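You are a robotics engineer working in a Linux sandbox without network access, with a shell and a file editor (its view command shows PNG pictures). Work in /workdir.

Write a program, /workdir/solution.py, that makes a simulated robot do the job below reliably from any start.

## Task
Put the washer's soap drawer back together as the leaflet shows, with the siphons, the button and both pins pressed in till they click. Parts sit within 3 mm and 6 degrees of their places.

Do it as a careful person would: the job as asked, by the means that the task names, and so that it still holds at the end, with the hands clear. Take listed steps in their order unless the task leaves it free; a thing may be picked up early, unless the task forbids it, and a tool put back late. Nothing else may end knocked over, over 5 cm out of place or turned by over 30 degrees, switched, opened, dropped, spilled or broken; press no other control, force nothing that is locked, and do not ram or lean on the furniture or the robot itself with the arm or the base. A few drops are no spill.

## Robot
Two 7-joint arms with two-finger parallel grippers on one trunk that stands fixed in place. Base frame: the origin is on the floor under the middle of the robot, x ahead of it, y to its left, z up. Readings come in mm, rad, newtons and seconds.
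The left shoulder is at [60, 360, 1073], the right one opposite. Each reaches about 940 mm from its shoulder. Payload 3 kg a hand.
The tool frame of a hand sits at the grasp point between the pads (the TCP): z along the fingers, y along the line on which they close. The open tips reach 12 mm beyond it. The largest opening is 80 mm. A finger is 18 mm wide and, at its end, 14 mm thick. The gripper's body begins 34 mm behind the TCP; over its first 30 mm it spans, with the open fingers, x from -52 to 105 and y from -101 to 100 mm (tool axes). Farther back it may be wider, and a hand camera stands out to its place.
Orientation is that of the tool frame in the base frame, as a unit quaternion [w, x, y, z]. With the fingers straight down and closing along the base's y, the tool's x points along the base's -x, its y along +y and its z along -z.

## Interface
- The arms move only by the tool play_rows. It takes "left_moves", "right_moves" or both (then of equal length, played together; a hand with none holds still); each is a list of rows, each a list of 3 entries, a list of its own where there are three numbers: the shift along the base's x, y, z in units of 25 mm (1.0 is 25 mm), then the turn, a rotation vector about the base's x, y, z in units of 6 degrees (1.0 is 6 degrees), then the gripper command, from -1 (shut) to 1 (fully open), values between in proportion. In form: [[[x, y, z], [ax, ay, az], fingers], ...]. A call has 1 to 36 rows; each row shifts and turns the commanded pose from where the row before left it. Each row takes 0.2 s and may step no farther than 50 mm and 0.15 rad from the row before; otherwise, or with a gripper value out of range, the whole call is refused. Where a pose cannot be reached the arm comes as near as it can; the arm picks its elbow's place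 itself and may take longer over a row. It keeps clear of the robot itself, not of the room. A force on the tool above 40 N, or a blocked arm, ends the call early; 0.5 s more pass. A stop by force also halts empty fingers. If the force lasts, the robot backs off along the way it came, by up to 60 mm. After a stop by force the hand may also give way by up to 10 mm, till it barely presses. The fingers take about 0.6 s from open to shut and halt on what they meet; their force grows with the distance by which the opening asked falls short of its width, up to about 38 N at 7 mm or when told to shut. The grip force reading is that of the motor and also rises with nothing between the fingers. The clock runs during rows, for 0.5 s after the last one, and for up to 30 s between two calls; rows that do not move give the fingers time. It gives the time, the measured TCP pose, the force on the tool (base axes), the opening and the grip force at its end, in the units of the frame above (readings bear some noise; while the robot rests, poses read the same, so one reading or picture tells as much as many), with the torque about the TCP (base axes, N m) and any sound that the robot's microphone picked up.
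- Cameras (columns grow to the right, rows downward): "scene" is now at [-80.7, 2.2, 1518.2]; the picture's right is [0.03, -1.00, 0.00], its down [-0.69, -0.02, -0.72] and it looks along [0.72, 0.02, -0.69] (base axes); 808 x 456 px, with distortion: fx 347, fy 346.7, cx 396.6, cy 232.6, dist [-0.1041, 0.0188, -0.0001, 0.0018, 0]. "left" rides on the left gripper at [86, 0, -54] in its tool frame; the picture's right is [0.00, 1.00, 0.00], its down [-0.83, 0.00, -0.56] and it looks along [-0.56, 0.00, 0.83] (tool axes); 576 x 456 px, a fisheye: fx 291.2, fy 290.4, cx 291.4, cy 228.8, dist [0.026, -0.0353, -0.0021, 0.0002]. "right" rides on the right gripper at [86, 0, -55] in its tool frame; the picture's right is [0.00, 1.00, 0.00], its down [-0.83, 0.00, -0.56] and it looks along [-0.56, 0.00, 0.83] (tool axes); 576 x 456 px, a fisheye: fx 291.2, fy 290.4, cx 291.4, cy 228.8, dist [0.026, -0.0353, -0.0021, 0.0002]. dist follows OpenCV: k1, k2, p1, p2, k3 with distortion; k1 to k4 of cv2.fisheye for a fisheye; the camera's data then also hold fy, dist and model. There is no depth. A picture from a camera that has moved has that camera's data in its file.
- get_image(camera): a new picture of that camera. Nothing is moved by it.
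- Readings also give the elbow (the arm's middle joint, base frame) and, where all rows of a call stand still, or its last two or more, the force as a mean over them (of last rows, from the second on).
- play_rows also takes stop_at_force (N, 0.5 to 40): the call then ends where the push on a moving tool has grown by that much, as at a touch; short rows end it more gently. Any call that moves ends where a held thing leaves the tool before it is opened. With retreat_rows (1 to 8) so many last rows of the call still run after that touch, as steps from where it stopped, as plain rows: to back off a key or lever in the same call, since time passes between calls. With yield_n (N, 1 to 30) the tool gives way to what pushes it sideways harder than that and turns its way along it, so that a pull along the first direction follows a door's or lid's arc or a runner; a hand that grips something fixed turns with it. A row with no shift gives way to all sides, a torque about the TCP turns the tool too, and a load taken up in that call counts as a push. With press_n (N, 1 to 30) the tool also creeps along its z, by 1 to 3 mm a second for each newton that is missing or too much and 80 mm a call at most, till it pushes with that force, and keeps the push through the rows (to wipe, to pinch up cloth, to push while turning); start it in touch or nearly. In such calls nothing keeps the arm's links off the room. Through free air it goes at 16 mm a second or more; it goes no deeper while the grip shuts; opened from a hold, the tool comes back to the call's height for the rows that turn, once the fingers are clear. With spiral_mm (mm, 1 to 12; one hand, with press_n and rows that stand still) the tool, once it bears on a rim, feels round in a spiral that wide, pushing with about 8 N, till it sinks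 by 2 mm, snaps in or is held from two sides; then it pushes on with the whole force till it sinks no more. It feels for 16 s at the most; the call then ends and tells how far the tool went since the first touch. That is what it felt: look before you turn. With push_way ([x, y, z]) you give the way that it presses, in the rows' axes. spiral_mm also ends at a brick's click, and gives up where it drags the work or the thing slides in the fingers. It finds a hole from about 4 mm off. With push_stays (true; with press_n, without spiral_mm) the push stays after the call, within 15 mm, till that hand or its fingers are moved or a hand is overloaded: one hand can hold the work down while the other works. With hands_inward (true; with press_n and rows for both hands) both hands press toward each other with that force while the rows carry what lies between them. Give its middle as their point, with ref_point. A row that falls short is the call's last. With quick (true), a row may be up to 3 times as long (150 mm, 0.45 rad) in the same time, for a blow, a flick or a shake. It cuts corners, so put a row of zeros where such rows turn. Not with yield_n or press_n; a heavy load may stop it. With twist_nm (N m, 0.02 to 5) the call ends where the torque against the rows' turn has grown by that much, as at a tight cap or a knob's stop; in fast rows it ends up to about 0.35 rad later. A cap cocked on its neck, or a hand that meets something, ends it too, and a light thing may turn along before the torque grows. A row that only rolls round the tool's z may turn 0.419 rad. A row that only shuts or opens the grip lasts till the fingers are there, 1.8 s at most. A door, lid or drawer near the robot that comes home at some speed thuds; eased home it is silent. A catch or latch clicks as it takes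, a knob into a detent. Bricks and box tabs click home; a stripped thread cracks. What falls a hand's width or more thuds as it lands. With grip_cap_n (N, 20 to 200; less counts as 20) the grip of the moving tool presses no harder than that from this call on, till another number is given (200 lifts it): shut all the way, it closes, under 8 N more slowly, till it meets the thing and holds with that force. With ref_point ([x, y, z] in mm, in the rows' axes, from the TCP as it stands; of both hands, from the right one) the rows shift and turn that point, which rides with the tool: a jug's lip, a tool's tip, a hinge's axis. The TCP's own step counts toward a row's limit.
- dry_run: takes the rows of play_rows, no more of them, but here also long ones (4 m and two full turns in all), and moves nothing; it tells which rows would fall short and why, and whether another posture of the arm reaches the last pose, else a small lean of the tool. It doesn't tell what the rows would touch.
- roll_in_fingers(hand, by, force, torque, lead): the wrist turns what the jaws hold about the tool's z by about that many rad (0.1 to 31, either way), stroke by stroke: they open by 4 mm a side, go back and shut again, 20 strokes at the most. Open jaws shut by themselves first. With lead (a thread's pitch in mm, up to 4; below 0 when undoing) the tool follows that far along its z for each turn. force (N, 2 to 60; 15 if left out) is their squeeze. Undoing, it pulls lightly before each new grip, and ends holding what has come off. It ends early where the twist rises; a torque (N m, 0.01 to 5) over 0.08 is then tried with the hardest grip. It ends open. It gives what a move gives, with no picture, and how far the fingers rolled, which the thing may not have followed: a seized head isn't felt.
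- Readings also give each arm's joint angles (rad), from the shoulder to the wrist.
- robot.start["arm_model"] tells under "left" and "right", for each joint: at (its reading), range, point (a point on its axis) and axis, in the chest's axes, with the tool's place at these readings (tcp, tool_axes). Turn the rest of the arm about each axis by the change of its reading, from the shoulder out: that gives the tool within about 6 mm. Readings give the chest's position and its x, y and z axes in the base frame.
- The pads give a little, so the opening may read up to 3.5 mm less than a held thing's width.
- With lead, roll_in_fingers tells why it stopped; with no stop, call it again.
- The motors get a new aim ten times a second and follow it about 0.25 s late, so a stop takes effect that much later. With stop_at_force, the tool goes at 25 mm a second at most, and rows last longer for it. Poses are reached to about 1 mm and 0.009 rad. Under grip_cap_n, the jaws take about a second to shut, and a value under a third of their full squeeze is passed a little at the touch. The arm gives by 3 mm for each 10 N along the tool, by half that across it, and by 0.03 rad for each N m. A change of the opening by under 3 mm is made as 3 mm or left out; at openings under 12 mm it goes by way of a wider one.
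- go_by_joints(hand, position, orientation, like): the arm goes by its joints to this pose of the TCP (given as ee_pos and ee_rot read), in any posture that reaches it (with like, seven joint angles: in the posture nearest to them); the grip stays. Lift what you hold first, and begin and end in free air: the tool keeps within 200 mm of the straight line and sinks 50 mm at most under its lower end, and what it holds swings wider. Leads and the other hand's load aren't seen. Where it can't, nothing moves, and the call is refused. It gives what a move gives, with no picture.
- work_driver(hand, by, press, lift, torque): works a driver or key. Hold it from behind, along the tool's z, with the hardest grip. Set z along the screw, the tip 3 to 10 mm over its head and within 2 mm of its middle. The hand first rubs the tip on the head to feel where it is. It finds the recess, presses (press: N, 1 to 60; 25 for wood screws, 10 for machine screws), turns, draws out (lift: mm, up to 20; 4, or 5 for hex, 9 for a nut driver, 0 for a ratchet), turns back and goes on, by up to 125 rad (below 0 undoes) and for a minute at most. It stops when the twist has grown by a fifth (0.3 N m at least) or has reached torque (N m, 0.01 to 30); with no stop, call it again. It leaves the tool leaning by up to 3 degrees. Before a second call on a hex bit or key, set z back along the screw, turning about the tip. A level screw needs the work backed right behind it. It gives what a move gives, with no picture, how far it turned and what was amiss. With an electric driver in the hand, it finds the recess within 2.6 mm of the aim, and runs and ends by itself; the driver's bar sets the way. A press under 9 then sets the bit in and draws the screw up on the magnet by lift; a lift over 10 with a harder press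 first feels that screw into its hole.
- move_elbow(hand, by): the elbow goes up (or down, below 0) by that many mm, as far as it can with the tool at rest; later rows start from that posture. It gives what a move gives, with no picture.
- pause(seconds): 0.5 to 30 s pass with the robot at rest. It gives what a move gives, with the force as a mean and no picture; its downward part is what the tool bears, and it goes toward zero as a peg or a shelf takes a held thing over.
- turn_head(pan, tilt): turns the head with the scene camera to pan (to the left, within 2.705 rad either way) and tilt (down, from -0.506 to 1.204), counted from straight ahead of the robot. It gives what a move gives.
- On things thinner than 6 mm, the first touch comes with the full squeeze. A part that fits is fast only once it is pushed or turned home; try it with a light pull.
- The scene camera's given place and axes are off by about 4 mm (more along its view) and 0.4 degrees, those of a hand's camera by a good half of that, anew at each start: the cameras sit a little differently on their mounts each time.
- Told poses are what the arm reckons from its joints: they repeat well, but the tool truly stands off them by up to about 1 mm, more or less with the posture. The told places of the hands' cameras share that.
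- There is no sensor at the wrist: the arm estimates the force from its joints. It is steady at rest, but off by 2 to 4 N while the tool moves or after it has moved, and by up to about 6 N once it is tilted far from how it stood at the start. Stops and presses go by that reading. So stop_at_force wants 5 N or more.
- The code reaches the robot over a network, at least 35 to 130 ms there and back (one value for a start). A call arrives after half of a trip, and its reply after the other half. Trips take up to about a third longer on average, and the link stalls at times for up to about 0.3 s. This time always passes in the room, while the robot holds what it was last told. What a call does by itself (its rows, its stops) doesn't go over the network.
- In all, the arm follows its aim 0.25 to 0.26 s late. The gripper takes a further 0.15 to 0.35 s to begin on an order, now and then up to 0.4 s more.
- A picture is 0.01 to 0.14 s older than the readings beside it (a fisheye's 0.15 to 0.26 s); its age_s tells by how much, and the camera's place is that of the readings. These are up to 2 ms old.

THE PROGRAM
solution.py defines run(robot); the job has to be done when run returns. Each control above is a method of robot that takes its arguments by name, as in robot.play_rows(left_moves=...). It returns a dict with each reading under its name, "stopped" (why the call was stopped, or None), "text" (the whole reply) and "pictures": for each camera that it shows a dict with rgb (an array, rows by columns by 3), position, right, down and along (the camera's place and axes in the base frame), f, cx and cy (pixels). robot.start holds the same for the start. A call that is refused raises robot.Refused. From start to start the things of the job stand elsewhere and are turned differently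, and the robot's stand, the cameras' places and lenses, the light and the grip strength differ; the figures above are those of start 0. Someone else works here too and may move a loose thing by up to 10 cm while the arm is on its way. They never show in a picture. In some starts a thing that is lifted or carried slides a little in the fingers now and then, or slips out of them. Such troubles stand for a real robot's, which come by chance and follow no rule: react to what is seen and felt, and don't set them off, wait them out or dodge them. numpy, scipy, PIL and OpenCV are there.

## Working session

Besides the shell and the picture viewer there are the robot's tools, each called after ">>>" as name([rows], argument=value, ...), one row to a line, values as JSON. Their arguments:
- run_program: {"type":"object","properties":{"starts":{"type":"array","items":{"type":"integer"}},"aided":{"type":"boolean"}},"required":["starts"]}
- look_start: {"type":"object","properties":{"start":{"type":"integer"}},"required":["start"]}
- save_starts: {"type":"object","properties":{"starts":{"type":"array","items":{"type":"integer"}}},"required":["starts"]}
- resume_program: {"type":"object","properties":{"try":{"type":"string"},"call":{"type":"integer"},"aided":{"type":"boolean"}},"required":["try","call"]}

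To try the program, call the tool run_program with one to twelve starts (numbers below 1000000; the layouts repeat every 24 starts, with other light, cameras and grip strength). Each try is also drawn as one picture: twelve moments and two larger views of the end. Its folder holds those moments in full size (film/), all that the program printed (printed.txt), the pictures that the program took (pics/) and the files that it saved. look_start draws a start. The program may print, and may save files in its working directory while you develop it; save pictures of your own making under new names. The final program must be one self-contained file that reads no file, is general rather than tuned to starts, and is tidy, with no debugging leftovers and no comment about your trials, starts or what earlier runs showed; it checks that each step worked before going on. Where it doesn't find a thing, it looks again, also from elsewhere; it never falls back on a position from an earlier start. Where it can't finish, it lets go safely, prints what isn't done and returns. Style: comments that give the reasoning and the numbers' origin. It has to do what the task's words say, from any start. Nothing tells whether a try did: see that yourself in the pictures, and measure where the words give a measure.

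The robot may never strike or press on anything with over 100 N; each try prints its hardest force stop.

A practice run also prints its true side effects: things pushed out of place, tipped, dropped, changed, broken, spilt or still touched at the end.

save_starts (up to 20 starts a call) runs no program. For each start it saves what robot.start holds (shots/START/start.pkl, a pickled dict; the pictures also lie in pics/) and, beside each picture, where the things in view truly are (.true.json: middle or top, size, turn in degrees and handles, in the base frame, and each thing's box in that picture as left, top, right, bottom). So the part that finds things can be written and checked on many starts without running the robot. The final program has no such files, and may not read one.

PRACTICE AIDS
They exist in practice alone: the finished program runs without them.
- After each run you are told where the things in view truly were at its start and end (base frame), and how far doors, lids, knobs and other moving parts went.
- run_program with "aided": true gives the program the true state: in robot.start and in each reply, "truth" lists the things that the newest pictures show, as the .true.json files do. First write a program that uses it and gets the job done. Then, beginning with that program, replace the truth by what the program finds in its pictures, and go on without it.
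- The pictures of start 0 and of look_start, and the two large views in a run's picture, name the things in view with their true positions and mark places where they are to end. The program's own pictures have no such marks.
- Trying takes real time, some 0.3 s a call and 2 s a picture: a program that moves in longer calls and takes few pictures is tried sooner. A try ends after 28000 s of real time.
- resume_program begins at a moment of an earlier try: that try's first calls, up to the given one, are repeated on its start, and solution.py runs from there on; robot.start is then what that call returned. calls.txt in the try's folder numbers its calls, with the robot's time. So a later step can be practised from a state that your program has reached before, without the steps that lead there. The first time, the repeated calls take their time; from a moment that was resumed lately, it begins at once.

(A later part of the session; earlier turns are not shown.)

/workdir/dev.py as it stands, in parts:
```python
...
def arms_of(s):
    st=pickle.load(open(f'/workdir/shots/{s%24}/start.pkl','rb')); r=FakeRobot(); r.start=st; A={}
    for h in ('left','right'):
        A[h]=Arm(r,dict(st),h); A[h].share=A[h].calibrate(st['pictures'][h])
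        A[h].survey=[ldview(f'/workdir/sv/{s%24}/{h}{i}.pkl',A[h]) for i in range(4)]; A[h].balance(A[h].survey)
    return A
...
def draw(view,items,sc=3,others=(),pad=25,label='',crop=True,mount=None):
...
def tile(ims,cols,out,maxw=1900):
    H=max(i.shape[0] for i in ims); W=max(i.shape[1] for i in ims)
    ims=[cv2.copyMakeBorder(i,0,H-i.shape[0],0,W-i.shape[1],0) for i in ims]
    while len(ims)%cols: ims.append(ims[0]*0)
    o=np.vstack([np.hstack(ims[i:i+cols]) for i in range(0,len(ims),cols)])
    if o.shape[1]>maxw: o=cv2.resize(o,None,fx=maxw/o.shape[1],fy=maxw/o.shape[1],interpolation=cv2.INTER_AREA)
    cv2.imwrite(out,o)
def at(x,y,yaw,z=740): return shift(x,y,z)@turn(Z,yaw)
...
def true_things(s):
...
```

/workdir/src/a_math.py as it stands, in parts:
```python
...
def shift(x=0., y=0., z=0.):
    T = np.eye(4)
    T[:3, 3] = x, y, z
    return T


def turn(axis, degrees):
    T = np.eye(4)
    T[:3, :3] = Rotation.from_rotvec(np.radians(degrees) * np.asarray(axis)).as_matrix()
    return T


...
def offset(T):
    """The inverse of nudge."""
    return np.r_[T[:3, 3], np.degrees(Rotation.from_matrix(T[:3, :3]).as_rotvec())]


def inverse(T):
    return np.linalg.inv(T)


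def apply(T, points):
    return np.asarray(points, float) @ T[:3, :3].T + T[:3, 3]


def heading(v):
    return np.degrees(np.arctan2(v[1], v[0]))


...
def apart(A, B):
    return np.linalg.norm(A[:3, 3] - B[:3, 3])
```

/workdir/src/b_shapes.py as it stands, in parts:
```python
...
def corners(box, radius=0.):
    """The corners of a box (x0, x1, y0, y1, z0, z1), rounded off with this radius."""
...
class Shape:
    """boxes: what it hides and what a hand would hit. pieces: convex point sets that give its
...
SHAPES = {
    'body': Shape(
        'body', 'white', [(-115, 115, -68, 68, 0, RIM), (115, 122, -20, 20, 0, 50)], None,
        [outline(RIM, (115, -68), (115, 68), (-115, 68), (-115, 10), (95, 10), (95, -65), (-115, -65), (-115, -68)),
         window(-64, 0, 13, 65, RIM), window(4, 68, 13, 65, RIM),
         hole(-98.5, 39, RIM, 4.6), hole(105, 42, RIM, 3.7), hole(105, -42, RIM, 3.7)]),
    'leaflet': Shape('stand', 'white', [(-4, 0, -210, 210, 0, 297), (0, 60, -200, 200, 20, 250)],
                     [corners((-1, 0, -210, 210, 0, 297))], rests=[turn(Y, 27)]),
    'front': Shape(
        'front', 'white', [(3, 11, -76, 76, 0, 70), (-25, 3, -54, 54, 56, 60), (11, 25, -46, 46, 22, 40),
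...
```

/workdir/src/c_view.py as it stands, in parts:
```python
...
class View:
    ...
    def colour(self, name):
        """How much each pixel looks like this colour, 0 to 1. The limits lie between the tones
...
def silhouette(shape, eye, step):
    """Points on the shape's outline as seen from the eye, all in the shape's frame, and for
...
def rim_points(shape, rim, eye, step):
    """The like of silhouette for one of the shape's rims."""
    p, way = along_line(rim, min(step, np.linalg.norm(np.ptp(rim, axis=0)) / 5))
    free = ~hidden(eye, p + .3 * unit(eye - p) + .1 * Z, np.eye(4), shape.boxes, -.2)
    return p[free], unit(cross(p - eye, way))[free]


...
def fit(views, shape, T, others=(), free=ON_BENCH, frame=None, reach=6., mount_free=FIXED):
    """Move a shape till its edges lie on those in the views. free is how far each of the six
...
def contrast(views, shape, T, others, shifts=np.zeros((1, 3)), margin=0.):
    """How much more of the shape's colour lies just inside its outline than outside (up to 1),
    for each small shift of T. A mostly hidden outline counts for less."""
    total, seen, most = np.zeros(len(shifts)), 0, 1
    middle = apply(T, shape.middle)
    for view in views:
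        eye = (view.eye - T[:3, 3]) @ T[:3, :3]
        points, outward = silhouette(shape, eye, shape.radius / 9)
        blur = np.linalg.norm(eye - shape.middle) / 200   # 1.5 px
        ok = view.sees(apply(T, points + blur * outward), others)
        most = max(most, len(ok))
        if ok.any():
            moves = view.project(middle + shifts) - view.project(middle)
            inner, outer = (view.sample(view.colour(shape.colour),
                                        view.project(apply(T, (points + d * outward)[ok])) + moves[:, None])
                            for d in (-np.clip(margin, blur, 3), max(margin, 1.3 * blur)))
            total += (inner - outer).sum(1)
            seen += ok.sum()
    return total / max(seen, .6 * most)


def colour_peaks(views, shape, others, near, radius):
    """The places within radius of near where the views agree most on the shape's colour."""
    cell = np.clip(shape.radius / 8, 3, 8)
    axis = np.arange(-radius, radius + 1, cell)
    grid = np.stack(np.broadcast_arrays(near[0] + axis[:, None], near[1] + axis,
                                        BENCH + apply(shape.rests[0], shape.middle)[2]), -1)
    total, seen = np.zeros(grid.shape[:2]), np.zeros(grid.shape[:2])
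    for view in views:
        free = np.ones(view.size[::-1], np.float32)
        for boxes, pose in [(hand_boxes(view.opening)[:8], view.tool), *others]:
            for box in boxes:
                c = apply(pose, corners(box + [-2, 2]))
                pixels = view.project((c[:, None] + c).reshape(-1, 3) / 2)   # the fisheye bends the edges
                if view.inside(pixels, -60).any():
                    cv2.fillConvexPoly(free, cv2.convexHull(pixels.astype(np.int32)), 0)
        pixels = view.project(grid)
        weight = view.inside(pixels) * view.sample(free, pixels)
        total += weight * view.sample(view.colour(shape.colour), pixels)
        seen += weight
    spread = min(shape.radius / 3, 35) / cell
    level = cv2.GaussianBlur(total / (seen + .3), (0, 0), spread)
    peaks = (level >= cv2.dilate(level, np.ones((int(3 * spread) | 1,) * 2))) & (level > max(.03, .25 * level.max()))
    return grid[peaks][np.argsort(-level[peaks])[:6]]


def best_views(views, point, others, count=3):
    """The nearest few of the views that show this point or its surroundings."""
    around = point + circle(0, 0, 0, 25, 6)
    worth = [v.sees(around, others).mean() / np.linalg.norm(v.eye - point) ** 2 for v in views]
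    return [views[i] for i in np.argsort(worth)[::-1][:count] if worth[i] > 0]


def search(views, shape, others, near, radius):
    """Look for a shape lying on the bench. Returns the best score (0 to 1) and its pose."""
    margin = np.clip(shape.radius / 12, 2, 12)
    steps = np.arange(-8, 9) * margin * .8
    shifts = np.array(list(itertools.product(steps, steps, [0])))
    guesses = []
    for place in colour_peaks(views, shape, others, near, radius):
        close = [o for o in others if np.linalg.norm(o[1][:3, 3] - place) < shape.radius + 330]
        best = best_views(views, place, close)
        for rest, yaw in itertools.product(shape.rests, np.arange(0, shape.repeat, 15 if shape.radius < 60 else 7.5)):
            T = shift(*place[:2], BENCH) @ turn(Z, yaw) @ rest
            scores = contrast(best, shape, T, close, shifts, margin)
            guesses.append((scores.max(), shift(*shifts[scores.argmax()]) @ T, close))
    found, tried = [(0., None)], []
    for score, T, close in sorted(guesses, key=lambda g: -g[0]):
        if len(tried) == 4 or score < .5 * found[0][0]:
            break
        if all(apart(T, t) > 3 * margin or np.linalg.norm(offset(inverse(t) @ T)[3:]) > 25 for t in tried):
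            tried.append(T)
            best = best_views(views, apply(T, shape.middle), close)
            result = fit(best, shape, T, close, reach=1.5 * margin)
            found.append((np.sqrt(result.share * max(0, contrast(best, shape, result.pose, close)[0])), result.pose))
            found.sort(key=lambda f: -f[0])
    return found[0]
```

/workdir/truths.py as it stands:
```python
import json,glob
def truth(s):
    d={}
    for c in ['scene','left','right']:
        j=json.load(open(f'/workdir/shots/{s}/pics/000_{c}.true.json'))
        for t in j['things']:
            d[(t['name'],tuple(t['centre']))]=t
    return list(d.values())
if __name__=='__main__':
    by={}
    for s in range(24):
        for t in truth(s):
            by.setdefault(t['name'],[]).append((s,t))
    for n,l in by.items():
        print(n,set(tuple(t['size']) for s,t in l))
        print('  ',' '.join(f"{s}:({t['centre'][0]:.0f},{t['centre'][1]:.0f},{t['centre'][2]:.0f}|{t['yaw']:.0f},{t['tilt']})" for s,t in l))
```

View /workdir/start0/pics/000_scene.png

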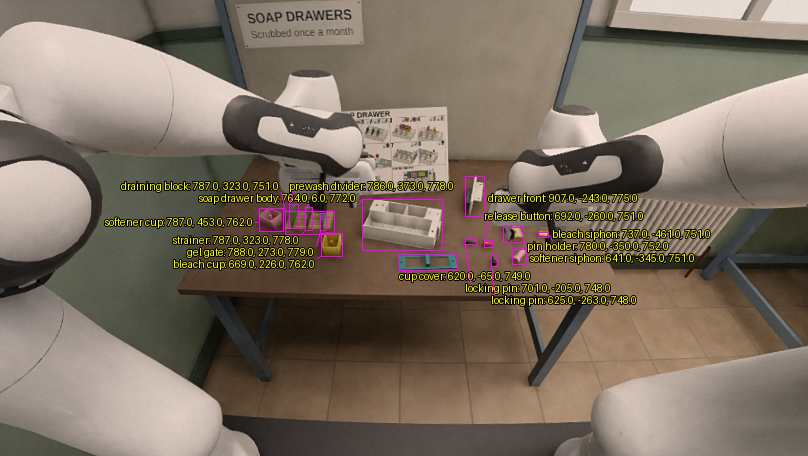

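```bash
cd /workdir; cat vw.py; python vw.py tmp/a.png 0.8 1 4 sv/0/left{0,1,2,3}.png sv/0/right{0,1,2,3}.png 2>&1 | tail -1; ls sv/0 runs/007_start15
```

```text
import sys,cv2,numpy as np
# vw.py out scale rot files...
out=sys.argv[1]; sc=float(sys.argv[2]); rot=int(sys.argv[3]); cols=int(sys.argv[4]); ims=[]
for f in sys.argv[5:]:
    im=cv2.imread(f)
    if rot: im=im[::-1,::-1]
    im=cv2.resize(im,None,fx=sc,fy=sc,interpolation=cv2.INTER_CUBIC)
    cv2.putText(im,f.split('/')[-1],(5,18),0,0.6,(0,255,255),2)
    ims.append(im)
H=max(i.shape[0] for i in ims); W=max(i.shape[1] for i in ims)
ims=[cv2.copyMakeBorder(i,0,H-i.shape[0],0,W-i.shape[1],0) for i in ims]
while len(ims)%cols: ims.append(ims[0]*0)
cv2.imwrite(out,np.vstack([np.hstack(ims[i:i+cols]) for i in range(0,len(ims),cols)]))
runs/007_start15:
block0.pkl
block0.png
block1.pkl
block1.png
block2.pkl
block2.png
block3.pkl
block3.png
block4.pkl
block4.png
block5.pkl
block5.png
body0.pkl
body0.png
body1.pkl
body1.png
body2.pkl
body2.png
body3.pkl
body3.png
but0.pkl
but0.png
but1.pkl
but1.png
but2.pkl
but2.png
calls.txt
cover0.pkl
cover0.png
cover1.pkl
cover1.png
cover2.pkl
cover2.png
cupp0.pkl
cupp0.png
cupp1.pkl
cupp1.png
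cupp2.pkl
cupp2.png
cupy0.pkl
cupy0.png
cupy1.pkl
cupy1.png
cupy2.pkl
cupy2.png
film
film.png
hand0.pkl
hand0.png
hand1.pkl
hand1.png
hand2.pkl
hand2.png
hand3.pkl
hand3.png
hand4.pkl
hand4.png
hold0.pkl
hold0.png
hold1.pkl
hold1.png
pics
pin0.pkl
pin0.png
pin1.pkl
pin1.png
pin2.pkl
pin2.png
printed.txt
sip0.pkl
sip0.png
sip1.pkl
sip1.png
sip2.pkl
sip2.png
sip3.pkl
sip3.png
solution.py
tongue0.pkl
tongue0.png
tongue1.pkl
tongue1.png
tongue2.pkl
tongue2.png

sv/0:
calls.txt
film
film.png
left0.pkl
left0.png
left1.pkl
left1.png
left2.pkl
left2.png
left3.pkl
left3.png
pics
printed.txt
right0.pkl
right0.png
right1.pkl
right1.png
right2.pkl
right2.png
right3.pkl
right3.png
solution.py
```

```bash
cd /workdir; python truths.py | cut -c1-1100
```

```text
soap drawer body {(237.0, 136.0, 64.0)}
   0:(764,6,772|-104,0) 1:(759,49,772|-68,0) 2:(721,29,772|83,0) 3:(660,189,772|82,0) 4:(793,140,772|93,0) 5:(774,-3,772|4,0) 6:(600,19,772|24,0) 7:(805,-85,772|82,0) 8:(594,128,772|-174,0) 9:(703,-70,772|11,0) 10:(790,26,772|-84,0) 11:(588,143,772|79,0) 12:(797,30,772|138,0) 13:(793,130,772|59,0) 14:(524,65,772|26,0) 15:(728,112,772|106,0) 16:(780,63,772|-156,0) 17:(738,53,772|-11,0) 18:(730,-14,772|-105,0) 19:(788,115,772|106,0) 20:(675,107,772|81,0) 21:(619,-55,772|-70,0) 22:(616,128,772|-86,0) 23:(706,-24,772|-83,0)
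strainer {(3.0, 74.0, 64.0)}
   0:(787,323,778|-89,0) 1:(858,300,778|-91,0) 2:(628,300,778|-88,0) 3:(638,425,778|-91,0) 4:(694,366,778|-87,0) 5:(761,206,778|-51,0) 6:(679,295,778|-101,0) 7:(782,188,778|-111,0) 8:(724,355,778|-87,0) 9:(726,332,778|-80,0) 10:(819,292,778|-72,0) 11:(660,384,778|-69,0) 12:(735,294,778|-113,0) 13:(793,375,778|-90,0) 14:(708,343,778|-105,0) 15:(766,354,778|-59,0) 16:(610,415,778|-86,0) 17:(810,254,778|-67,0) 18:(781,293,778|-114,0) 19:(724,346,778|-90,0) 20:(667,338,778|-96,0) 21:(671,201,778|-86,0) 22:(631,369,778|-79,0) 23:(663,295,778|-67,0)
gel gate {(3.0, 74.0, 66.0)}
   0:(788,273,779|-89,0) 1:(858,250,779|-91,0) 2:(629,250,779|-88,0) 3:(637,375,779|-91,0) 4:(697,316,779|-87,0) 5:(793,167,779|-51,0) 6:(669,246,779|-101,0) 7:(764,141,779|-111,0) 8:(726,305,779|-87,0) 9:(734,283,779|-80,0) 10:(835,245,779|-72,0) 11:(678,337,779|-69,0) 12:(716,248,779|-113,0) 13:(793,325,779|-90,0) 14:(695,295,779|-105,0) 15:(792,311,779|-59,0) 16:(613,365,779|-86,0) 17:(829,208,779|-67,0) 18:(760,248,779|-114,0) 19:(724,296,779|-90,0) 20:(662,288,779|-96,0) 21:(675,151,779|-86,0) 22:(641,320,779|-79,0) 23:(683,249,779|-67,0)
prewash divider {(3.0, 74.0, 65.0)}
   0:(786,373,778|-89,0) 1:(859,350,778|-91,0) 2:(626,350,778|-88,0) 3:(639,475,778|-91,0) 4:(691,416,778|-87,0) 5:(730,245,778|-51,0) 6:(689,344,778|-101,0) 7:(800,235,778|-111,0) 8:(722,405,778|-87,0) 9:(717,381,778|-80,0) 10:(804,340,778|-72,0) 11:(642,430,778|-69,0) 12:(755,341,778|-113,0) 13:(793,425,778|-90,0) 14:(721,391,778|-105,0) 15:(741,397,778|-59,0) 16:(607,465,778|-86,0) 17:(790,300,778|-67,0) 18:(802,339,778|-114,0) 19:(724,396,778|-90,0) 20:(673,387,778|-96,0) 21:(668,251,778|-86,0) 22:(621,418,778|-79,0) 23:(644,341,778|-67,0)
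softener cup {(62.0, 50.0, 44.0)}
   0:(787,453,762|60,0) 1:(681,255,762|111,0) 2:(529,431,762|-171,0) 3:(547,591,762|140,0) 4:(628,511,762|-159,0) 5:(579,252,762|-82,0) 6:(530,364,762|156,0) 7:(632,-55,762|-131,0) 8:(584,319,762|-64,0) 9:(613,470,762|70,0) 10:(537,197,762|6,0) 11:(782,213,762|98,0) 12:(562,383,762|172,0) 13:(891,386,762|100,0) 14:(718,-11,762|122,0) 15:(483,297,762|-119,0) 16:(509,379,762|-98,0) 17:(522,142,762|80,0) 18:(508,128,762|-174,0) 19:(882,344,762|-37,0) 20:(882,318,762|-54,0) 21:(483,158,762|-154,0) 22:(461,504,762|49,0) 23:(849,228,762|-20,0)
bleach cup {(62.0, 50.0, 44.0)}
   0:(669,226,762|-1,0) 1:(586,440,762|-25,0) 2:(418,239,762|-157,0) 3:(502,344,762|4,0) 4:(549,430,762|-177,0) 5:(688,419,762|8,0) 6:(455,227,762|46,0) 7:(594,231,762|31,0) 8:(491,420,762|-94,0) 9:(534,369,762|91,0) 10:(496,46,762|-123,0) 11:(642,559,762|-89,0) 12:(592,150,762|109,0) 13:(685,469,762|142,0) 14:(482,376,762|-117,0) 15:(507,482,762|77,0) 16:(688,578,762|17,0) 17:(676,347,762|-88,0) 18:(587,268,762|-120,0) 19:(591,386,762|-129,0) 20:(629,498,762|130,0) 21:(491,326,762|144,0) 22:(804,431,762|-147,0) 23:(544,36,762|14,0)
cup cover {(172.0, 54.0, 18.0)}
   0:(620,-65,749|-87,0) 1:(572,81,749|106,0) 2:(431,-117,749|62,0) 3:(498,196,749|-78,0) 4:(628,-25,749|-97,0) 5:(557,83,749|89,0) 6:(378,-10,749|-67,0) 7:(536,39,749|-98,0) 8:(812,78,749|-110,0) 9:(559,93,749|-161,0) 10:(595,-106,749|36,0) 11:(483,485,749|68,0) 12:(571,-9,749|60,0) 13:(591,190,749|-79,0) 14:(693,-217,749|-11,0) 15:(513,138,749|-93,0) 16:(541,59,749|-52,0) 17:(522,-37,749|-76,0) 18:(505,-132,749|157,0) 19:(610,65,749|-90,0) 20:(491,315,749|69,0) 21:(463,-44,749|-90,0) 22:(446,241,749|-125,0) 23:(508,-107,749|82,0)
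drawer front {(50.0, 152.0, 70.0)}
   0:(907,-243,775|77,0) 1:(616,-176,775|130,0) 2:(779,-198,775|178,0) 3:(789,-24,775|178,0) 4:(837,-131,775|-105,0) 5:(564,-254,775|-57,0) 6:(655,-206,775|88,0) 7:(923,-356,775|135,0) 8:(852,-335,775|169,0) 9:(547,-460,775|50,0) 10:(834,-217,775|-179,0) 11:(618,-334,775|98,0) 12:(836,-205,775|-170,0) 13:(733,-71,775|-94,0) 14:(410,-149,775|1,0) 15:(725,-137,775|176,0) 16:(570,-160,775|10,0) 17:(838,-165,775|2,0) 18:(842,-308,775|94,0) 19:(637,-162,775|118,0) 20:(592,-145,775|-45,0) 21:(782,-90,775|172,0) 22:(440,59,775|-51,0) 23:(625,-295,775|124,0)
softener siphon {(23.0, 23.0, 54.0)}
   0:(641,-345,751|-39,87) 1:(580,-339,751|80,87) 2:(510,-379,751|65,87) 3:(506,-5,751|84,87) 4:(709,-188,751|155,87) 5:(603,-467,751|44,87) 6:(474,-156,751|59,87) 7:(573,-323,751|-39,87) 8:(522,-12,751|-85,87) 9:(445,-131,751|-86,87) 10:(737,-319,751|-175,87) 11:(789,-87,751|-106,87) 12:(677,-162,751|109,87) 13:(619,-113,751|109,87) 14:(695,-434,751|179,87) 15:(590,-88,751|112,87) 16:(833,-104,751|75,87) 17:(765,-116,751|-105,87) 18:(509,-266,751|-117,87) 19:(803,-120,751|-156,87) 20:(669,-377,751|41,87) 21:(692,-472,751|41,87) 22:(434,-43,751|169,87) 23:(773,-197,751|64,87)
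bleach siphon {(23.0, 23.0, 54.0)}
   0:(737,-461,751|81,87) 1:(781,-185,751|-82,87) 2:(596,-273,751|55,87) 3:(621,10,751|-72,87) 4:(523,-334,751|129,87) 5:(618,-353,751|-2,87) 6:(418,-319,751|-72,87) 7:(645,-470,751|96,87) 8:(697,-71,751|162,87) 9:(656,-203,751|-30,87) 10:(687,-233,751|117,87) 11:(442,167,751|131,87) 12:(741,-186,751|-83,87) 13:(729,-139,751|-1,87) 14:(555,-423,751|-169,87) 15:(520,3,751|141,87) 16:(590,-284,751|165,87) 17:(583,-191,751|110,87) 18:(654,-497,751|26,87) 19:(563,-263,751|24,87) 20:(541,17,751|-72,87) 21:(548,-267,751|-94,87) 22:(509,-319,751|-38,87) 23:(407,-131,750|-152,84)
release button {(22.0, 22.0, 29.0)}
   0:(692,-260,751|82,92) 1:(844,-140,751|119,92) 2:(438,-300,751|-146,92) 3:(685,-315,751|-24,92) 4:(582,-269,751|-46,92) 5:(836,-194,751|134,92) 6:(686,-124,751|-169,92) 7:(629,-403,751|-130,92) 8:(498,-304,751|-100,92) 9:(846,-281,751|-89,92) 10:(818,-354,751|171,92) 11:(515,-116,751|12,92) 12:(676,-244,751|-141,92) 13:(880,-76,751|-106,92) 14:(856,-284,751|-26,92) 15:(648,-308,751|-32,92) 16:(772,-191,751|70,92) 17:(693,-80,751|-24,92) 18:(653,-216,751|-5,92) 19:(639,-382,751|-109,92) 20:(779,-119,751|72,92) 21:(776,-454,751|0,92) 22:(527,-63,751|174,92) 23:(859,-409,751|106,92)
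locking pin {(16.0, 16.0, 33.0)}
   0:(701,-205,748|153,92) 0:(625,-263,748|101,92) 1:(899,-117,748|-68,92) 1:(605,-274,748|89,92) 2:(655,-163,748|-75,92) 2:(541,-157,748|-132,92) 3:(736,-175,748|-104,92) 3:(683,-43,748|-95,92) 4:(715,-31,748|4,92) 4:(900,-215,748|-20,92) 5:(552,-119,748|-108,92) 5:(678,-149,748|-153,92) 6:(770,-246,748|-109,92) 6:(763,-453,748|41,92) 7:(540,-99,748|155,92) 7:(749,-470,748|-173,92) 8:(639,-408,748|-88,92) 8:(618,-161,748|109,92) 9:(760,-210,748|-168,92) 9:(559,-192,748|82,92) 10:(621,-254,748|169,92) 10:(597,-341,748|78,92) 11:(745,-30,748|-102,92) 11:(541,-237,748|149,92) 12:(572,-376,748|-80,92) 12:(543,-310,748|-149,92) 13:(598,19,748|-157,92) 13:(550,-245,748|-163,92) 14:(769,-343,748|-110,92) 14:(549,-98,748|-40,92) 15:(484,-172,748|-114,92) 15:(661,-70,748|-106,92) 16:(762,-111,748|-8,92) 16:(652,-194,748|-91,92) 17:(647,-257,748|-113,92) 17:(823,-472,748|176,92) 18:(727,-355,748|-87,92) 18:(673,-281,748|-118,92) 19:(501,-141,748|-169,92) 19:(827,-189,748|-36,92) 20:(841,-338,748|3,92) 20:(553,-326,748|-179,92) 21:(496,-366,748|-114,92) 21:(718,-225,748|-122,92) 22:(738,5,748|
pin holder {(44.0, 136.0, 24.0)}
   0:(780,-350,752|-90,0) 1:(780,-350,752|-90,0) 2:(630,-350,752|-90,0) 3:(680,-250,752|-90,0) 4:(730,-300,752|-90,0) 5:(730,-350,752|-90,0) 6:(580,-400,752|-90,0) 7:(730,-400,752|-90,0) 8:(680,-350,752|-90,0) 9:(680,-350,752|-90,0) 11:(680,-250,752|-90,0) 12:(780,-350,752|-90,0) 13:(780,-250,752|-90,0) 14:(630,-350,752|-90,0) 15:(680,-250,752|-90,0) 16:(730,-250,752|-90,0) 17:(730,-400,752|-90,0) 18:(680,-400,752|-90,0) 19:(730,-300,752|-90,0) 20:(680,-300,752|-90,0) 21:(680,-400,752|-90,0) 22:(630,-250,752|-90,0) 23:(680,-400,752|-90,0)
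draining block {(150.0, 90.0, 22.0)}
   0:(787,323,751|-89,0) 1:(858,300,751|-91,0) 2:(628,300,751|-88,0) 3:(638,425,751|-91,0) 4:(694,366,751|-87,0) 5:(761,206,751|-51,0) 6:(679,295,751|-101,0) 7:(782,188,751|-111,0) 8:(724,355,751|-87,0) 9:(726,332,751|-80,0) 10:(819,292,751|-72,0) 11:(660,384,751|-69,0) 12:(735,294,751|-113,0) 13:(793,375,751|-90,0) 14:(708,343,751|-105,0) 15:(766,354,751|-59,0) 16:(610,415,751|-86,0) 17:(810,254,751|-67,0) 18:(781,293,751|-114,0) 19:(724,346,751|-90,0) 20:(667,338,751|-96,0) 21:(671,201,751|-86,0) 22:(631,369,751|-79,0) 23:(663,295,751|-67,0)
leaflet {(420.0, 193.0, 265.0)}
   3:(955,50,873|-92,0) 6:(853,16,873|-90,0) 15:(959,-3,873|-85,0) 21:(971,98,873|-81,0)
```

View /workdir/tmp/a.png

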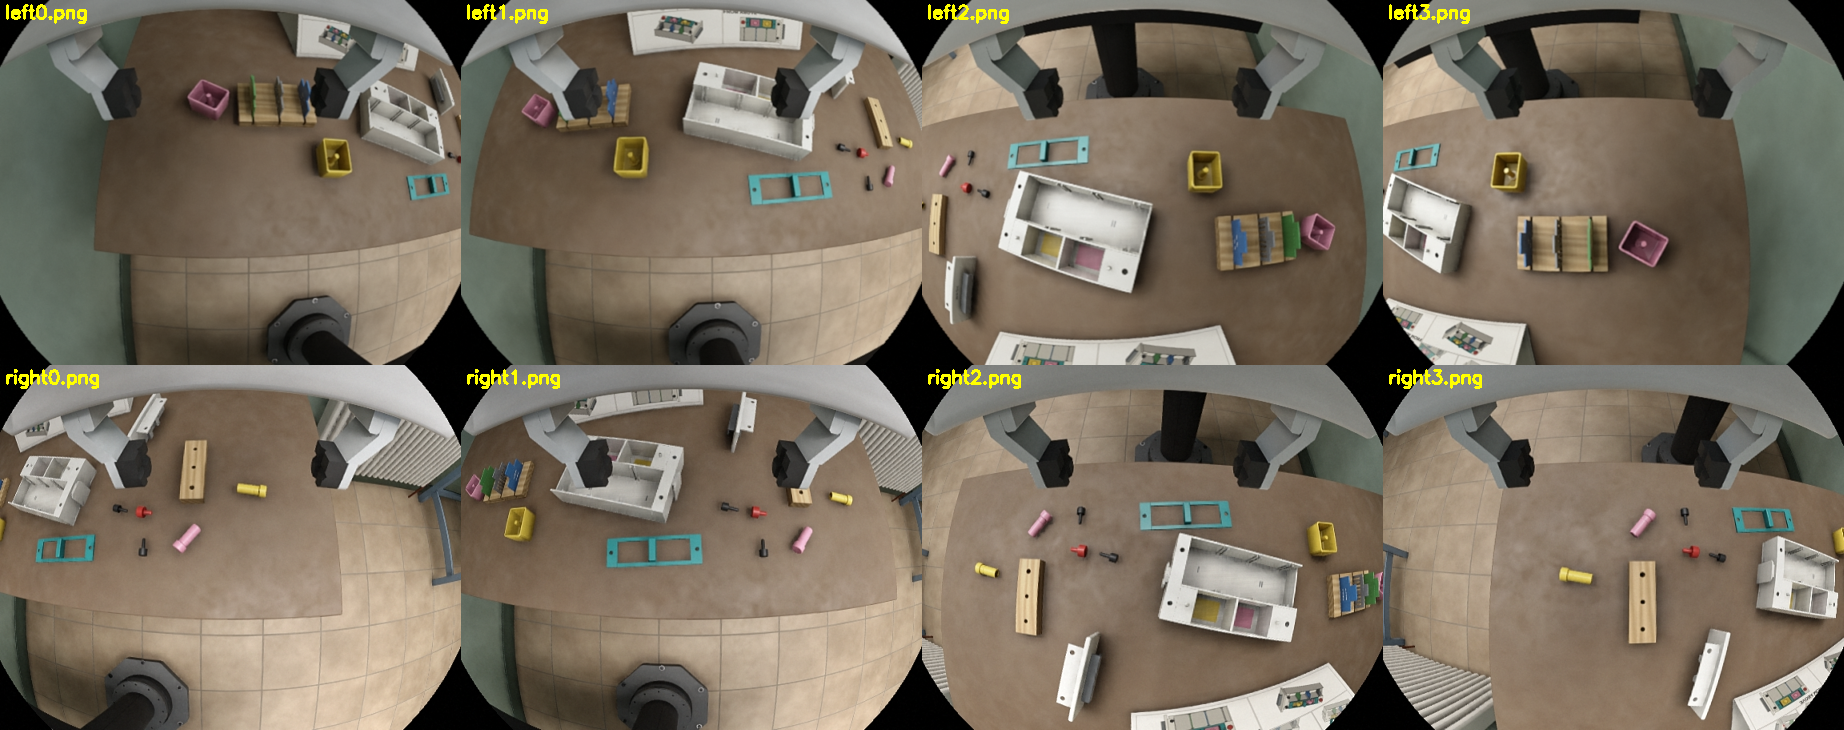

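```bash
cd /workdir; python vw.py tmp/b.png 1.0 1 3 runs/007_start15/hold0.png runs/007_start15/hold1.png runs/007_start15/block0.png
```

```text
(no output)
```

View /workdir/tmp/b.png

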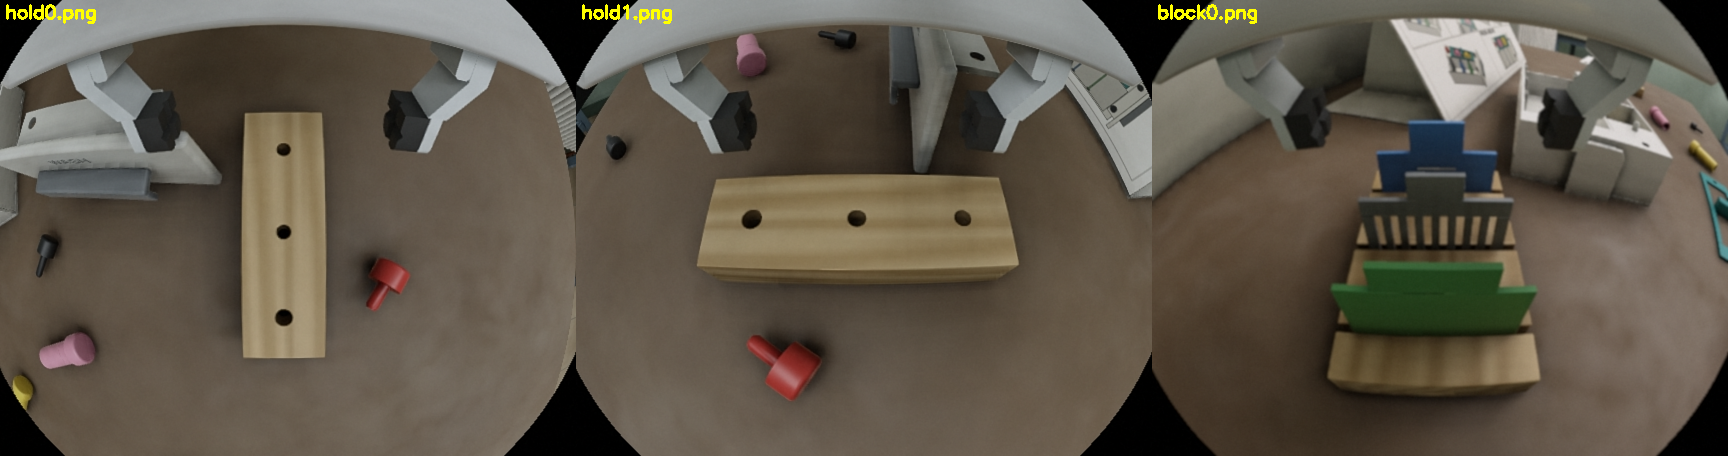

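```bash
cd /workdir; python - <<'E'
import re
p='src/b_shapes.py'; s=open(p).read()
s=s.replace("""    'leaflet': Shape('stand', 'white', [(-4, 0, -210, 210, 0, 297), (0, 60, -200, 200, 20, 250)],
                     [corners((-1, 0, -210, 210, 0, 297))], rests=[turn(Y, 27)]),
""","""    # An A3 sheet that leans back by 27 degrees; only its foot shows against the bench.
    'leaflet': Shape('stand', 'white', [(z * .51, 190, -210, 210, z, z + 53) for z in range(0, 265, 53)], [],
                     [np.array([(36, 210, 70), (0, 210, 0), (0, -210, 0), (36, -210, 70.)])]),
""")
open(p,'w').write(s)
p='src/c_view.py'; s=open(p).read()
s=s.replace("""        points, outward = silhouette(shape, eye, shape.radius / 9)
""","""        points, outward = (silhouette(shape, eye, shape.radius / 9) if shape.pieces else
                           rim_points(shape, shape.rims[0], eye, shape.radius / 15))
""")
s=s.replace("""    level = cv2.GaussianBlur(total / (seen + .3), (0, 0), spread)
""","""    level = total / (seen + .3)
    level = cv2.GaussianBlur(level, (0, 0), spread) - .9 * cv2.GaussianBlur(level, (0, 0), 3 * spread)
""")
s=s.replace("(level > max(.03, .25 * level.max()))","(level > max(.02, .2 * level.max()))")
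open(p,'w').write(s)
E
cat > t13.py <<'E'
from dev import *
for s in map(int,sys.argv[1:]):
    t0=time.time(); A=arms_of(s); V=A['left'].survey+A['right'].survey; TT=true_things(s); known={}; out=[]
    for n,sh in SHAPES.items():
        if sh.kind=='plate': continue
        t=time.time(); sc,T=search(V,sh,list(known.values()),(750,40),640)
        if T is None: out.append(f'{n} NONE'); continue
        known[n]=(sh.boxes,T); m=apply(T,sh.middle if n!='leaflet' else (95,0,0))
        c=[TT[k]['centre'] for k in (('pin 1','pin 2') if 'pin' in n and n!='pin holder' else (n,)) if k in TT]
        e=min([np.linalg.norm((m-k)[:2]) for k in c]) if c else -1
        dy=((heading(T[:3,0])-TT[n]['yaw']-90*(n=='leaflet'))+sh.repeat/2)%sh.repeat-sh.repeat/2 if n in TT and sh.kind!='peg' else 0
        out.append(f"{n[:3]}{n[-3:] if ' ' in n else ''}{sc*100:.0f}"+(f" E{e:.0f}/{dy:.0f}" if e>4.5 or e<0 or abs(dy)>3 else ''))
    print(s,f'{time.time()-t0:.0f}s',' '.join(out),flush=True); pickle.dump(known,open(f'tmp/known{s}.pkl','wb'))
E
export OMP_NUM_THREADS=1 OPENBLAS_NUM_THREADS=1; (python t13.py 0 1 2 3 4 5 6 7 8 9 10 11 > tmp/o1 2>&1 & python t13.py 12 13 14 15 16 17 18 19 20 21 22 23 > tmp/o2 2>&1; wait); cat tmp/o1 tmp/o2
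```

```text
0 11s bod71 lea100 E151/162 fro75 draock73 pinder62 blecup82 sofcup78 cov71 blehon67 sofhon77 but77 firpin67 secpin57
1 10s bod75 leaflet NONE fro63 draock64 pinder71 blecup77 sofcup53 cov68 blehon87 sofhon82 but77 firpin78 secpin63
2 11s bod82 lea37 E181/-180 fro90 draock61 pinder77 blecup85 sofcup77 cov94 blehon91 sofhon90 but76 firpin79 secpin74
3 9s bod80 lea22 E144/-152 fro85 draock54 pinder67 blecup77 sofcup68 cov69 blehon69 sofhon66 but75 firpin68 secpin64
4 10s bod72 lea52 E66/146 fro80 draock69 pinder71 blecup70 sofcup57 cov72 blehon81 sofhon72 but78 firpin70 secpin69
5 10s bod80 lea100 E114/-155 fro76 draock72 pinder86 blecup75 sofcup58 cov88 blehon86 sofhon86 but74 firpin72 secpin69 E506/0
6 9s body NONE lea19 E261/127 fro67 E438/-88 draock74 pinder85 blecup74 sofcup62 cov83 blehon69 sofhon91 but58 firpin63 secpin50
7 10s bod78 lea64 E273/179 fro97 draock57 pinder88 blecup85 sofcup81 cov88 blehon90 sofhon89 but76 firpin70 secpin66
8 9s bod23 E380/-96 lea28 E207/160 fro89 draock75 pinder71 blecup77 sofcup64 cov92 blehon80 sofhon87 but71 firpin80 secpin65
9 11s bod50 E6/180 lea34 E259/-135 fro54 draock60 pinder66 blecup72 sofcup71 cov88 blehon72 sofhon90 but28 E809/0 firpin59 secpin38 E926/0
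10 9s bod17 E301/180 lea8 E301/125 fro84 draock68 pinder84 blecup79 sofcup68 cov81 blehon78 sofhon83 but72 firpin71 secpin71
11 10s bod87 lea22 E251/154 fro76 draock67 pinder80 blecup92 sofcup84 cov93 blehon85 sofhon84 but69 E676/0 firpin78 secpin67
12 12s bod16 E252/129 lea60 E72/0 fro71 draock66 pinder69 blecup68 sofcup74 cov71 blehon68 sofhon72 but67 firpin68 secpin39 E1104/0
13 10s bod64 E7/-180 lea100 E59/140 fro76 draock84 pinder76 blecup84 sofcup75 cov92 blehon70 sofhon86 but59 firpin69 secpin64
14 10s bod72 lea12 E34/144 fro75 draock59 pinder88 blecup79 sofcup65 cov95 blehon92 sofhon88 but77 firpin78 secpin58 E373/0
15 10s bod88 lea14 E174/129 fro95 draock69 pinder81 blecup83 sofcup61 cov90 blehon79 sofhon85 but82 firpin83 secpin78
16 10s bod16 E262/70 lea100 E164/-149 fro70 draock47 E28/-1 pinder62 blecup73 sofcup71 cov91 blehon80 sofhon76 but66 firpin59 secpin58
17 10s bod74 lea100 E83/-141 fro69 draock73 pinder71 blecup69 sofcup70 cov85 blehon71 sofhon85 but54 firpin60 secpin56 E421/0
18 8s bod92 lea19 E193/-163 fro38 E454/-97 draock64 pinder83 blecup71 sofcup80 cov93 blehon88 sofhon80 but86 firpin77 secpin73
19 10s bod83 lea100 E146/149 fro85 draock67 pinder83 blecup74 sofcup62 cov87 blehon89 sofhon94 but67 firpin77 secpin69
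20 13s bod77 lea22 E290/-143 fro70 draock52 pinder83 blecup62 sofcup60 cov82 blehon60 sofhon83 but17 E360/0 firpin70 secpin56
21 9s bod72 lea100 E34/131 fro91 draock68 pinder89 blecup90 sofcup71 cov80 blehon81 sofhon92 but83 firpin80 secpin73
22 9s bod75 leaflet NONE fro80 draock73 pinder75 blecup72 sofcup75 cov87 blehon74 sofhon84 but69 firpin74 secpin74
23 9s bod88 lea92 E170/-179 fro86 draock68 pinder87 blecup81 sofcup72 cov90 blehon91 sofhon12 E265/0 but57 E303/0 firpin77 secpin83 E235/0
```

```bash
cd /workdir; sed -i 's/\[np.array(\[(36, 210, 70), (0, 210, 0), (0, -210, 0), (36, -210, 70.)\])\]/[np.array([(36, -210, 70), (0, -210, 0), (0, 210, 0), (36, 210, 70.)])]/' src/b_shapes.py; python vw.py tmp/a.png 0.66 1 5 sv/{6,8,9,10,12,16,23,20,11,17}/right1.png sv/{6,8,9,10,12,16,23,20,11,17}/right2.png
```

```text
(no output)
```

View /workdir/tmp/a.png

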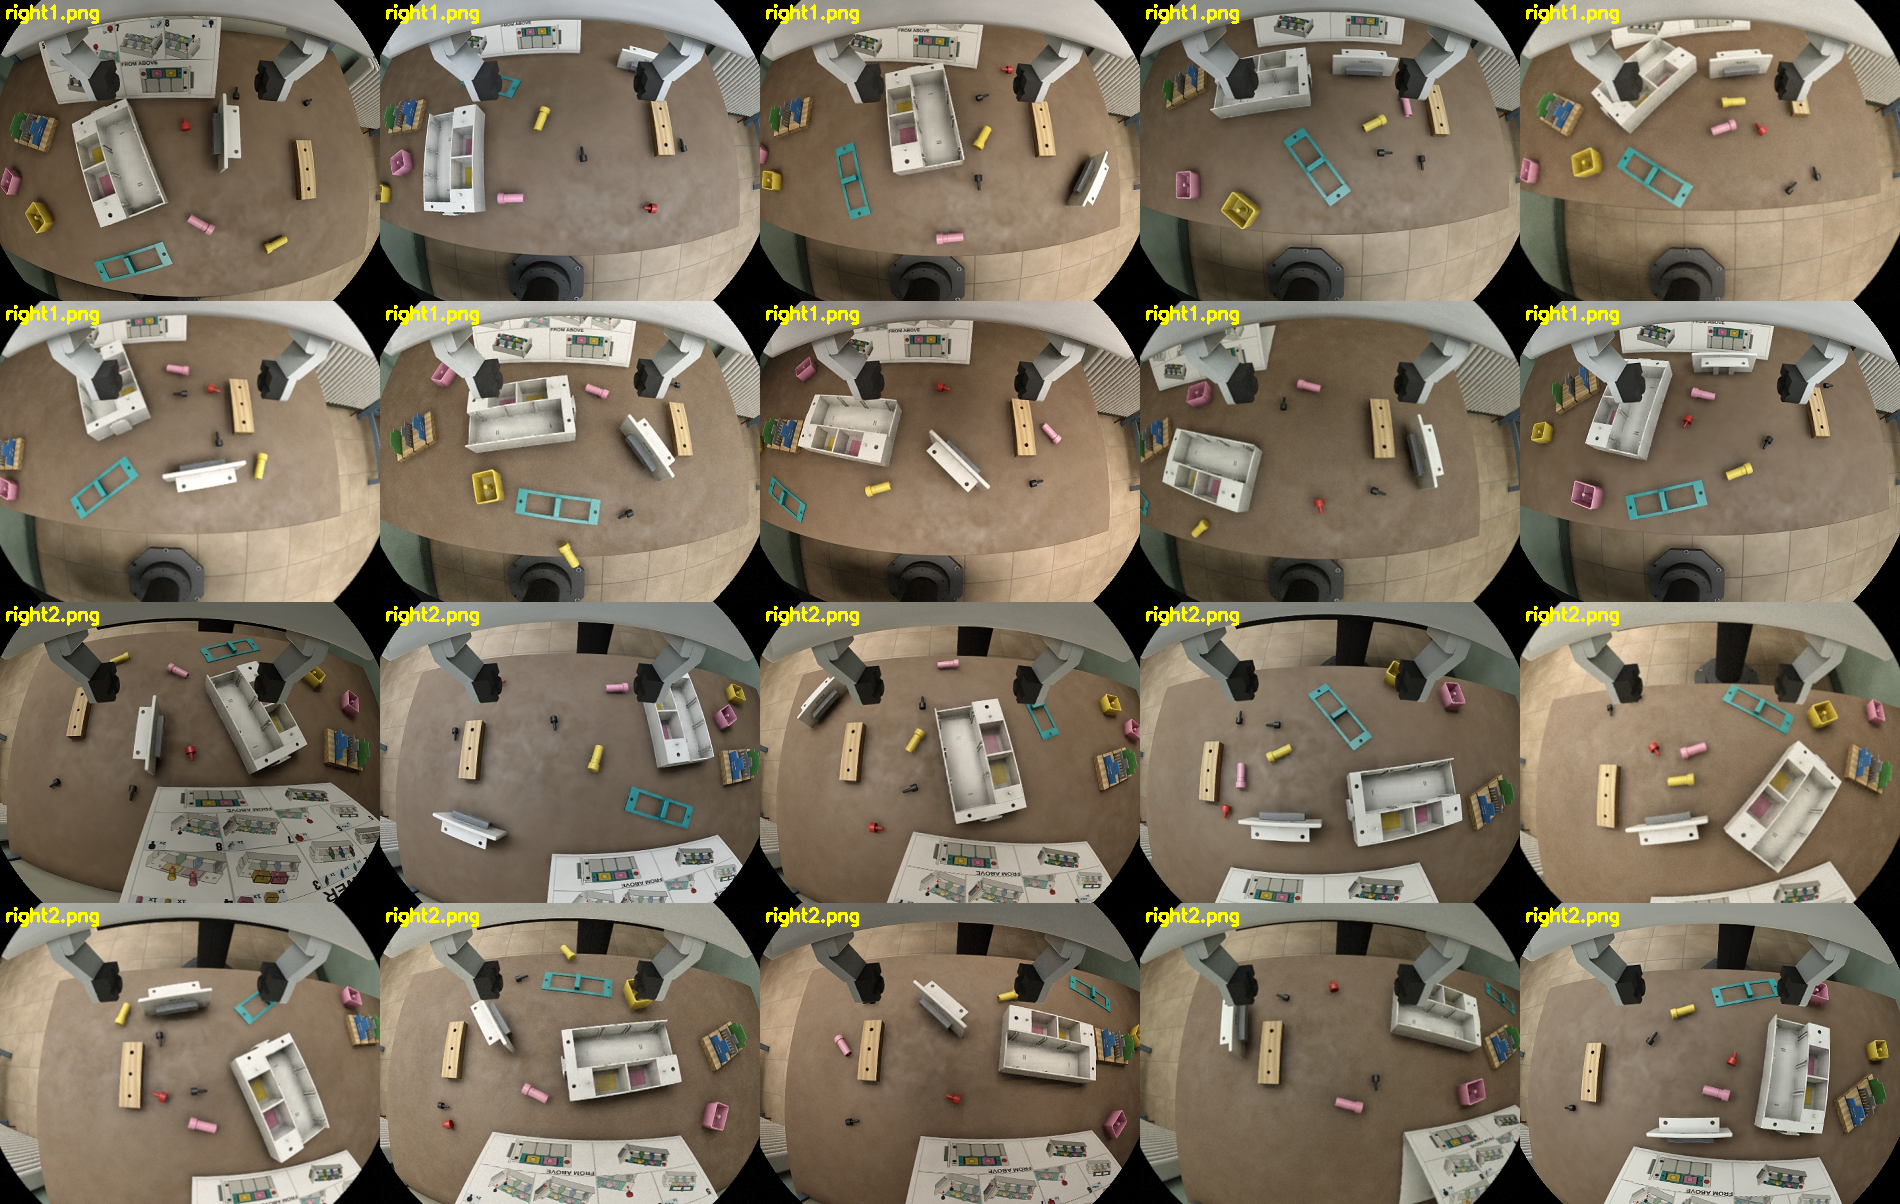

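```bash
cd /workdir; python - <<'E'
p='src/c_view.py'; s=open(p).read()
s=s.replace("""    level = cv2.GaussianBlur(level, (0, 0), spread) - .9 * cv2.GaussianBlur(level, (0, 0), 3 * spread)
""","""    level = (cv2.GaussianBlur(level, (0, 0), spread)
             - .9 * (shape.kind == 'peg') * cv2.GaussianBlur(level, (0, 0), 3 * spread))   # a peg lies apart
""")
i=s.index("    found, tried = [(0., None)], []")
s=s[:i]+'''    found, tried = [(0., None)], []
    for score, T, close in sorted(guesses, key=lambda g: -g[0]):
        if len(tried) == 4 or score < .5 * found[0][0]:
            break
        if all(apart(T, t) > 3 * margin or np.linalg.norm(offset(inverse(t) @ T)[3:]) > 25 for t in tried):
            tried.append(T)
            best = best_views(views, apply(T, shape.middle), close)
            for _ in range(1 + (shape.repeat == 360)):   # end for end, the outline may be much the same
                result = fit(best, shape, T, close, reach=1.5 * margin)
                found.append((np.sqrt(result.share * max(0, contrast(best, shape, result.pose, close)[0])), result.pose))
                middle = shift(*apply(result.pose, shape.middle))
                T = middle @ turn(Z, 180) @ inverse(middle) @ result.pose
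            found.sort(key=lambda f: -f[0])
    return found[0]


'''
open(p,'w').write(s)
E
cat > all13.sh <<'E'
export OMP_NUM_THREADS=1 OPENBLAS_NUM_THREADS=1; (python t13.py 0 1 2 3 4 5 6 7 8 9 10 11 > tmp/o1 2>&1 & python t13.py 12 13 14 15 16 17 18 19 20 21 22 23 > tmp/o2 2>&1; wait); cat tmp/o1 tmp/o2
E
sed -i 's/if e>4.5 or e<0 or abs(dy)>3 else/if e>(15 if n=="leaflet" else 4.5) or e<0 or abs(dy)>3 else/; s/    print(s,f.{time.time()-t0:.0f}s.,. .\.join(out),flush=True)/    print(s,f"{time.time()-t0:.0f}s"," ".join(o for o in out if " " in o or int(o[-2:])<55 and o[-3:]!="100"),flush=True)/' t13.py; bash all13.sh
```

```text
0 12s lea88 E186/-179 fro36 E430/114 secpin63 E530/0
1 13s lea9 E288/126
2 10s lea9 E65/-27
3 11s lea0 E648/-4 draock54
4 11s lea6 E152/19
5 10s lea7 E100/-1
6 10s body NONE lea100 E70/-155 fro70 E458/93 firpin50 secpin47 E653/0
7 12s lea5 E207/29
8 11s lea33 E122/155
9 11s lea100 E65/-151 fro54 secpin45
10 11s lea38 E83/-0
11 12s lea14 E191/-143 sofcup24 E309/68 sofhon24 E268/0 but69 E676/0
12 11s bod52 lea7 E95/0 secpin47 E1110/0
13 12s lea11 E171/141 but50
14 10s lea17 E77/147 sofcup56 E2/5
15 12s lea100 E157/-171
16 11s leaflet NONE
17 10s lea47 E215/170 fro48 E237/172 pinder53 sofhon44 E174/0
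18 12s lea54 E328/-134 fro31 E316/-97 but15 E502/0
19 12s lea7 E590/-4
20 12s lea10 E725/-90 draock52 secpin53
21 13s lea16 E153/137
22 12s lea8 E126/-155
23 11s lea54 E149/-166 but51 E295/0 secpin82 E235/0
```

```bash
cd /workdir; cat > t14.py <<'E'
from dev import *
ims=[]
for s in (3,6):
    A=arms_of(s); V=A['left'].survey+A['right'].survey; TT=true_things(s); t=TT['leaflet']; sh=SHAPES['leaflet']
    T=at(*t['centre'][:2],t['yaw']+90)@shift(-95)
    print(s,contrast(V,sh,T,[],margin=12),[round(contrast([v],sh,T,[],margin=12)[0],2) for v in V]); f=fit(V,sh,T,reach=15); print(f.share,offset(inverse(T)@f.pose))
    print(colour_peaks(V,sh,[],(750,40),640), sh.middle, apply(T,sh.middle))
    for v in (V[1],V[2]): ims.append(draw(v,[(sh,f.pose)],1,crop=False))
    ims.append(cv2.cvtColor((V[2].colour('white')*255).astype(np.uint8)[::-1,::-1],cv2.COLOR_GRAY2BGR))
tile(ims,3,'tmp/a.png')
E
python t14.py
```

```text
3 [-0.73] [np.float64(-0.45), np.float64(-0.74), np.float64(-0.95), np.float64(-0.9), np.float64(-0.59), np.float64(-0.36), np.float64(-0.82), np.float64(-0.61)]
0.29545454545454547 [ 10.12 -13.47  -0.4    0.     0.    -1.7 ]
[[ 670.  144.  775.]
 [ 926.   56.  775.]
 [ 942.  -96.  775.]
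 [ 934. -600.  775.]
 [ 774. -552.  775.]
 [ 358.  680.  775.]] [18.  0. 35.] [878.05  52.69 775.  ]
6 [-0.76] [np.float64(-0.76), np.float64(-0.83), np.float64(0.0), np.float64(0.06), np.float64(-0.87), np.float64(-0.81), np.float64(0.0), np.float64(-0.5)]
0.18548387096774194 [-3.01 14.47  0.08  0.    0.    8.06]
[[ 846.   40.  775.]
 [ 646.   16.  775.]
 [ 654. -216.  775.]
 [ 390.  680.  775.]
 [1014. -416.  775.]
 [1022.  424.  775.]] [18.  0. 35.] [776.  16. 775.]
```

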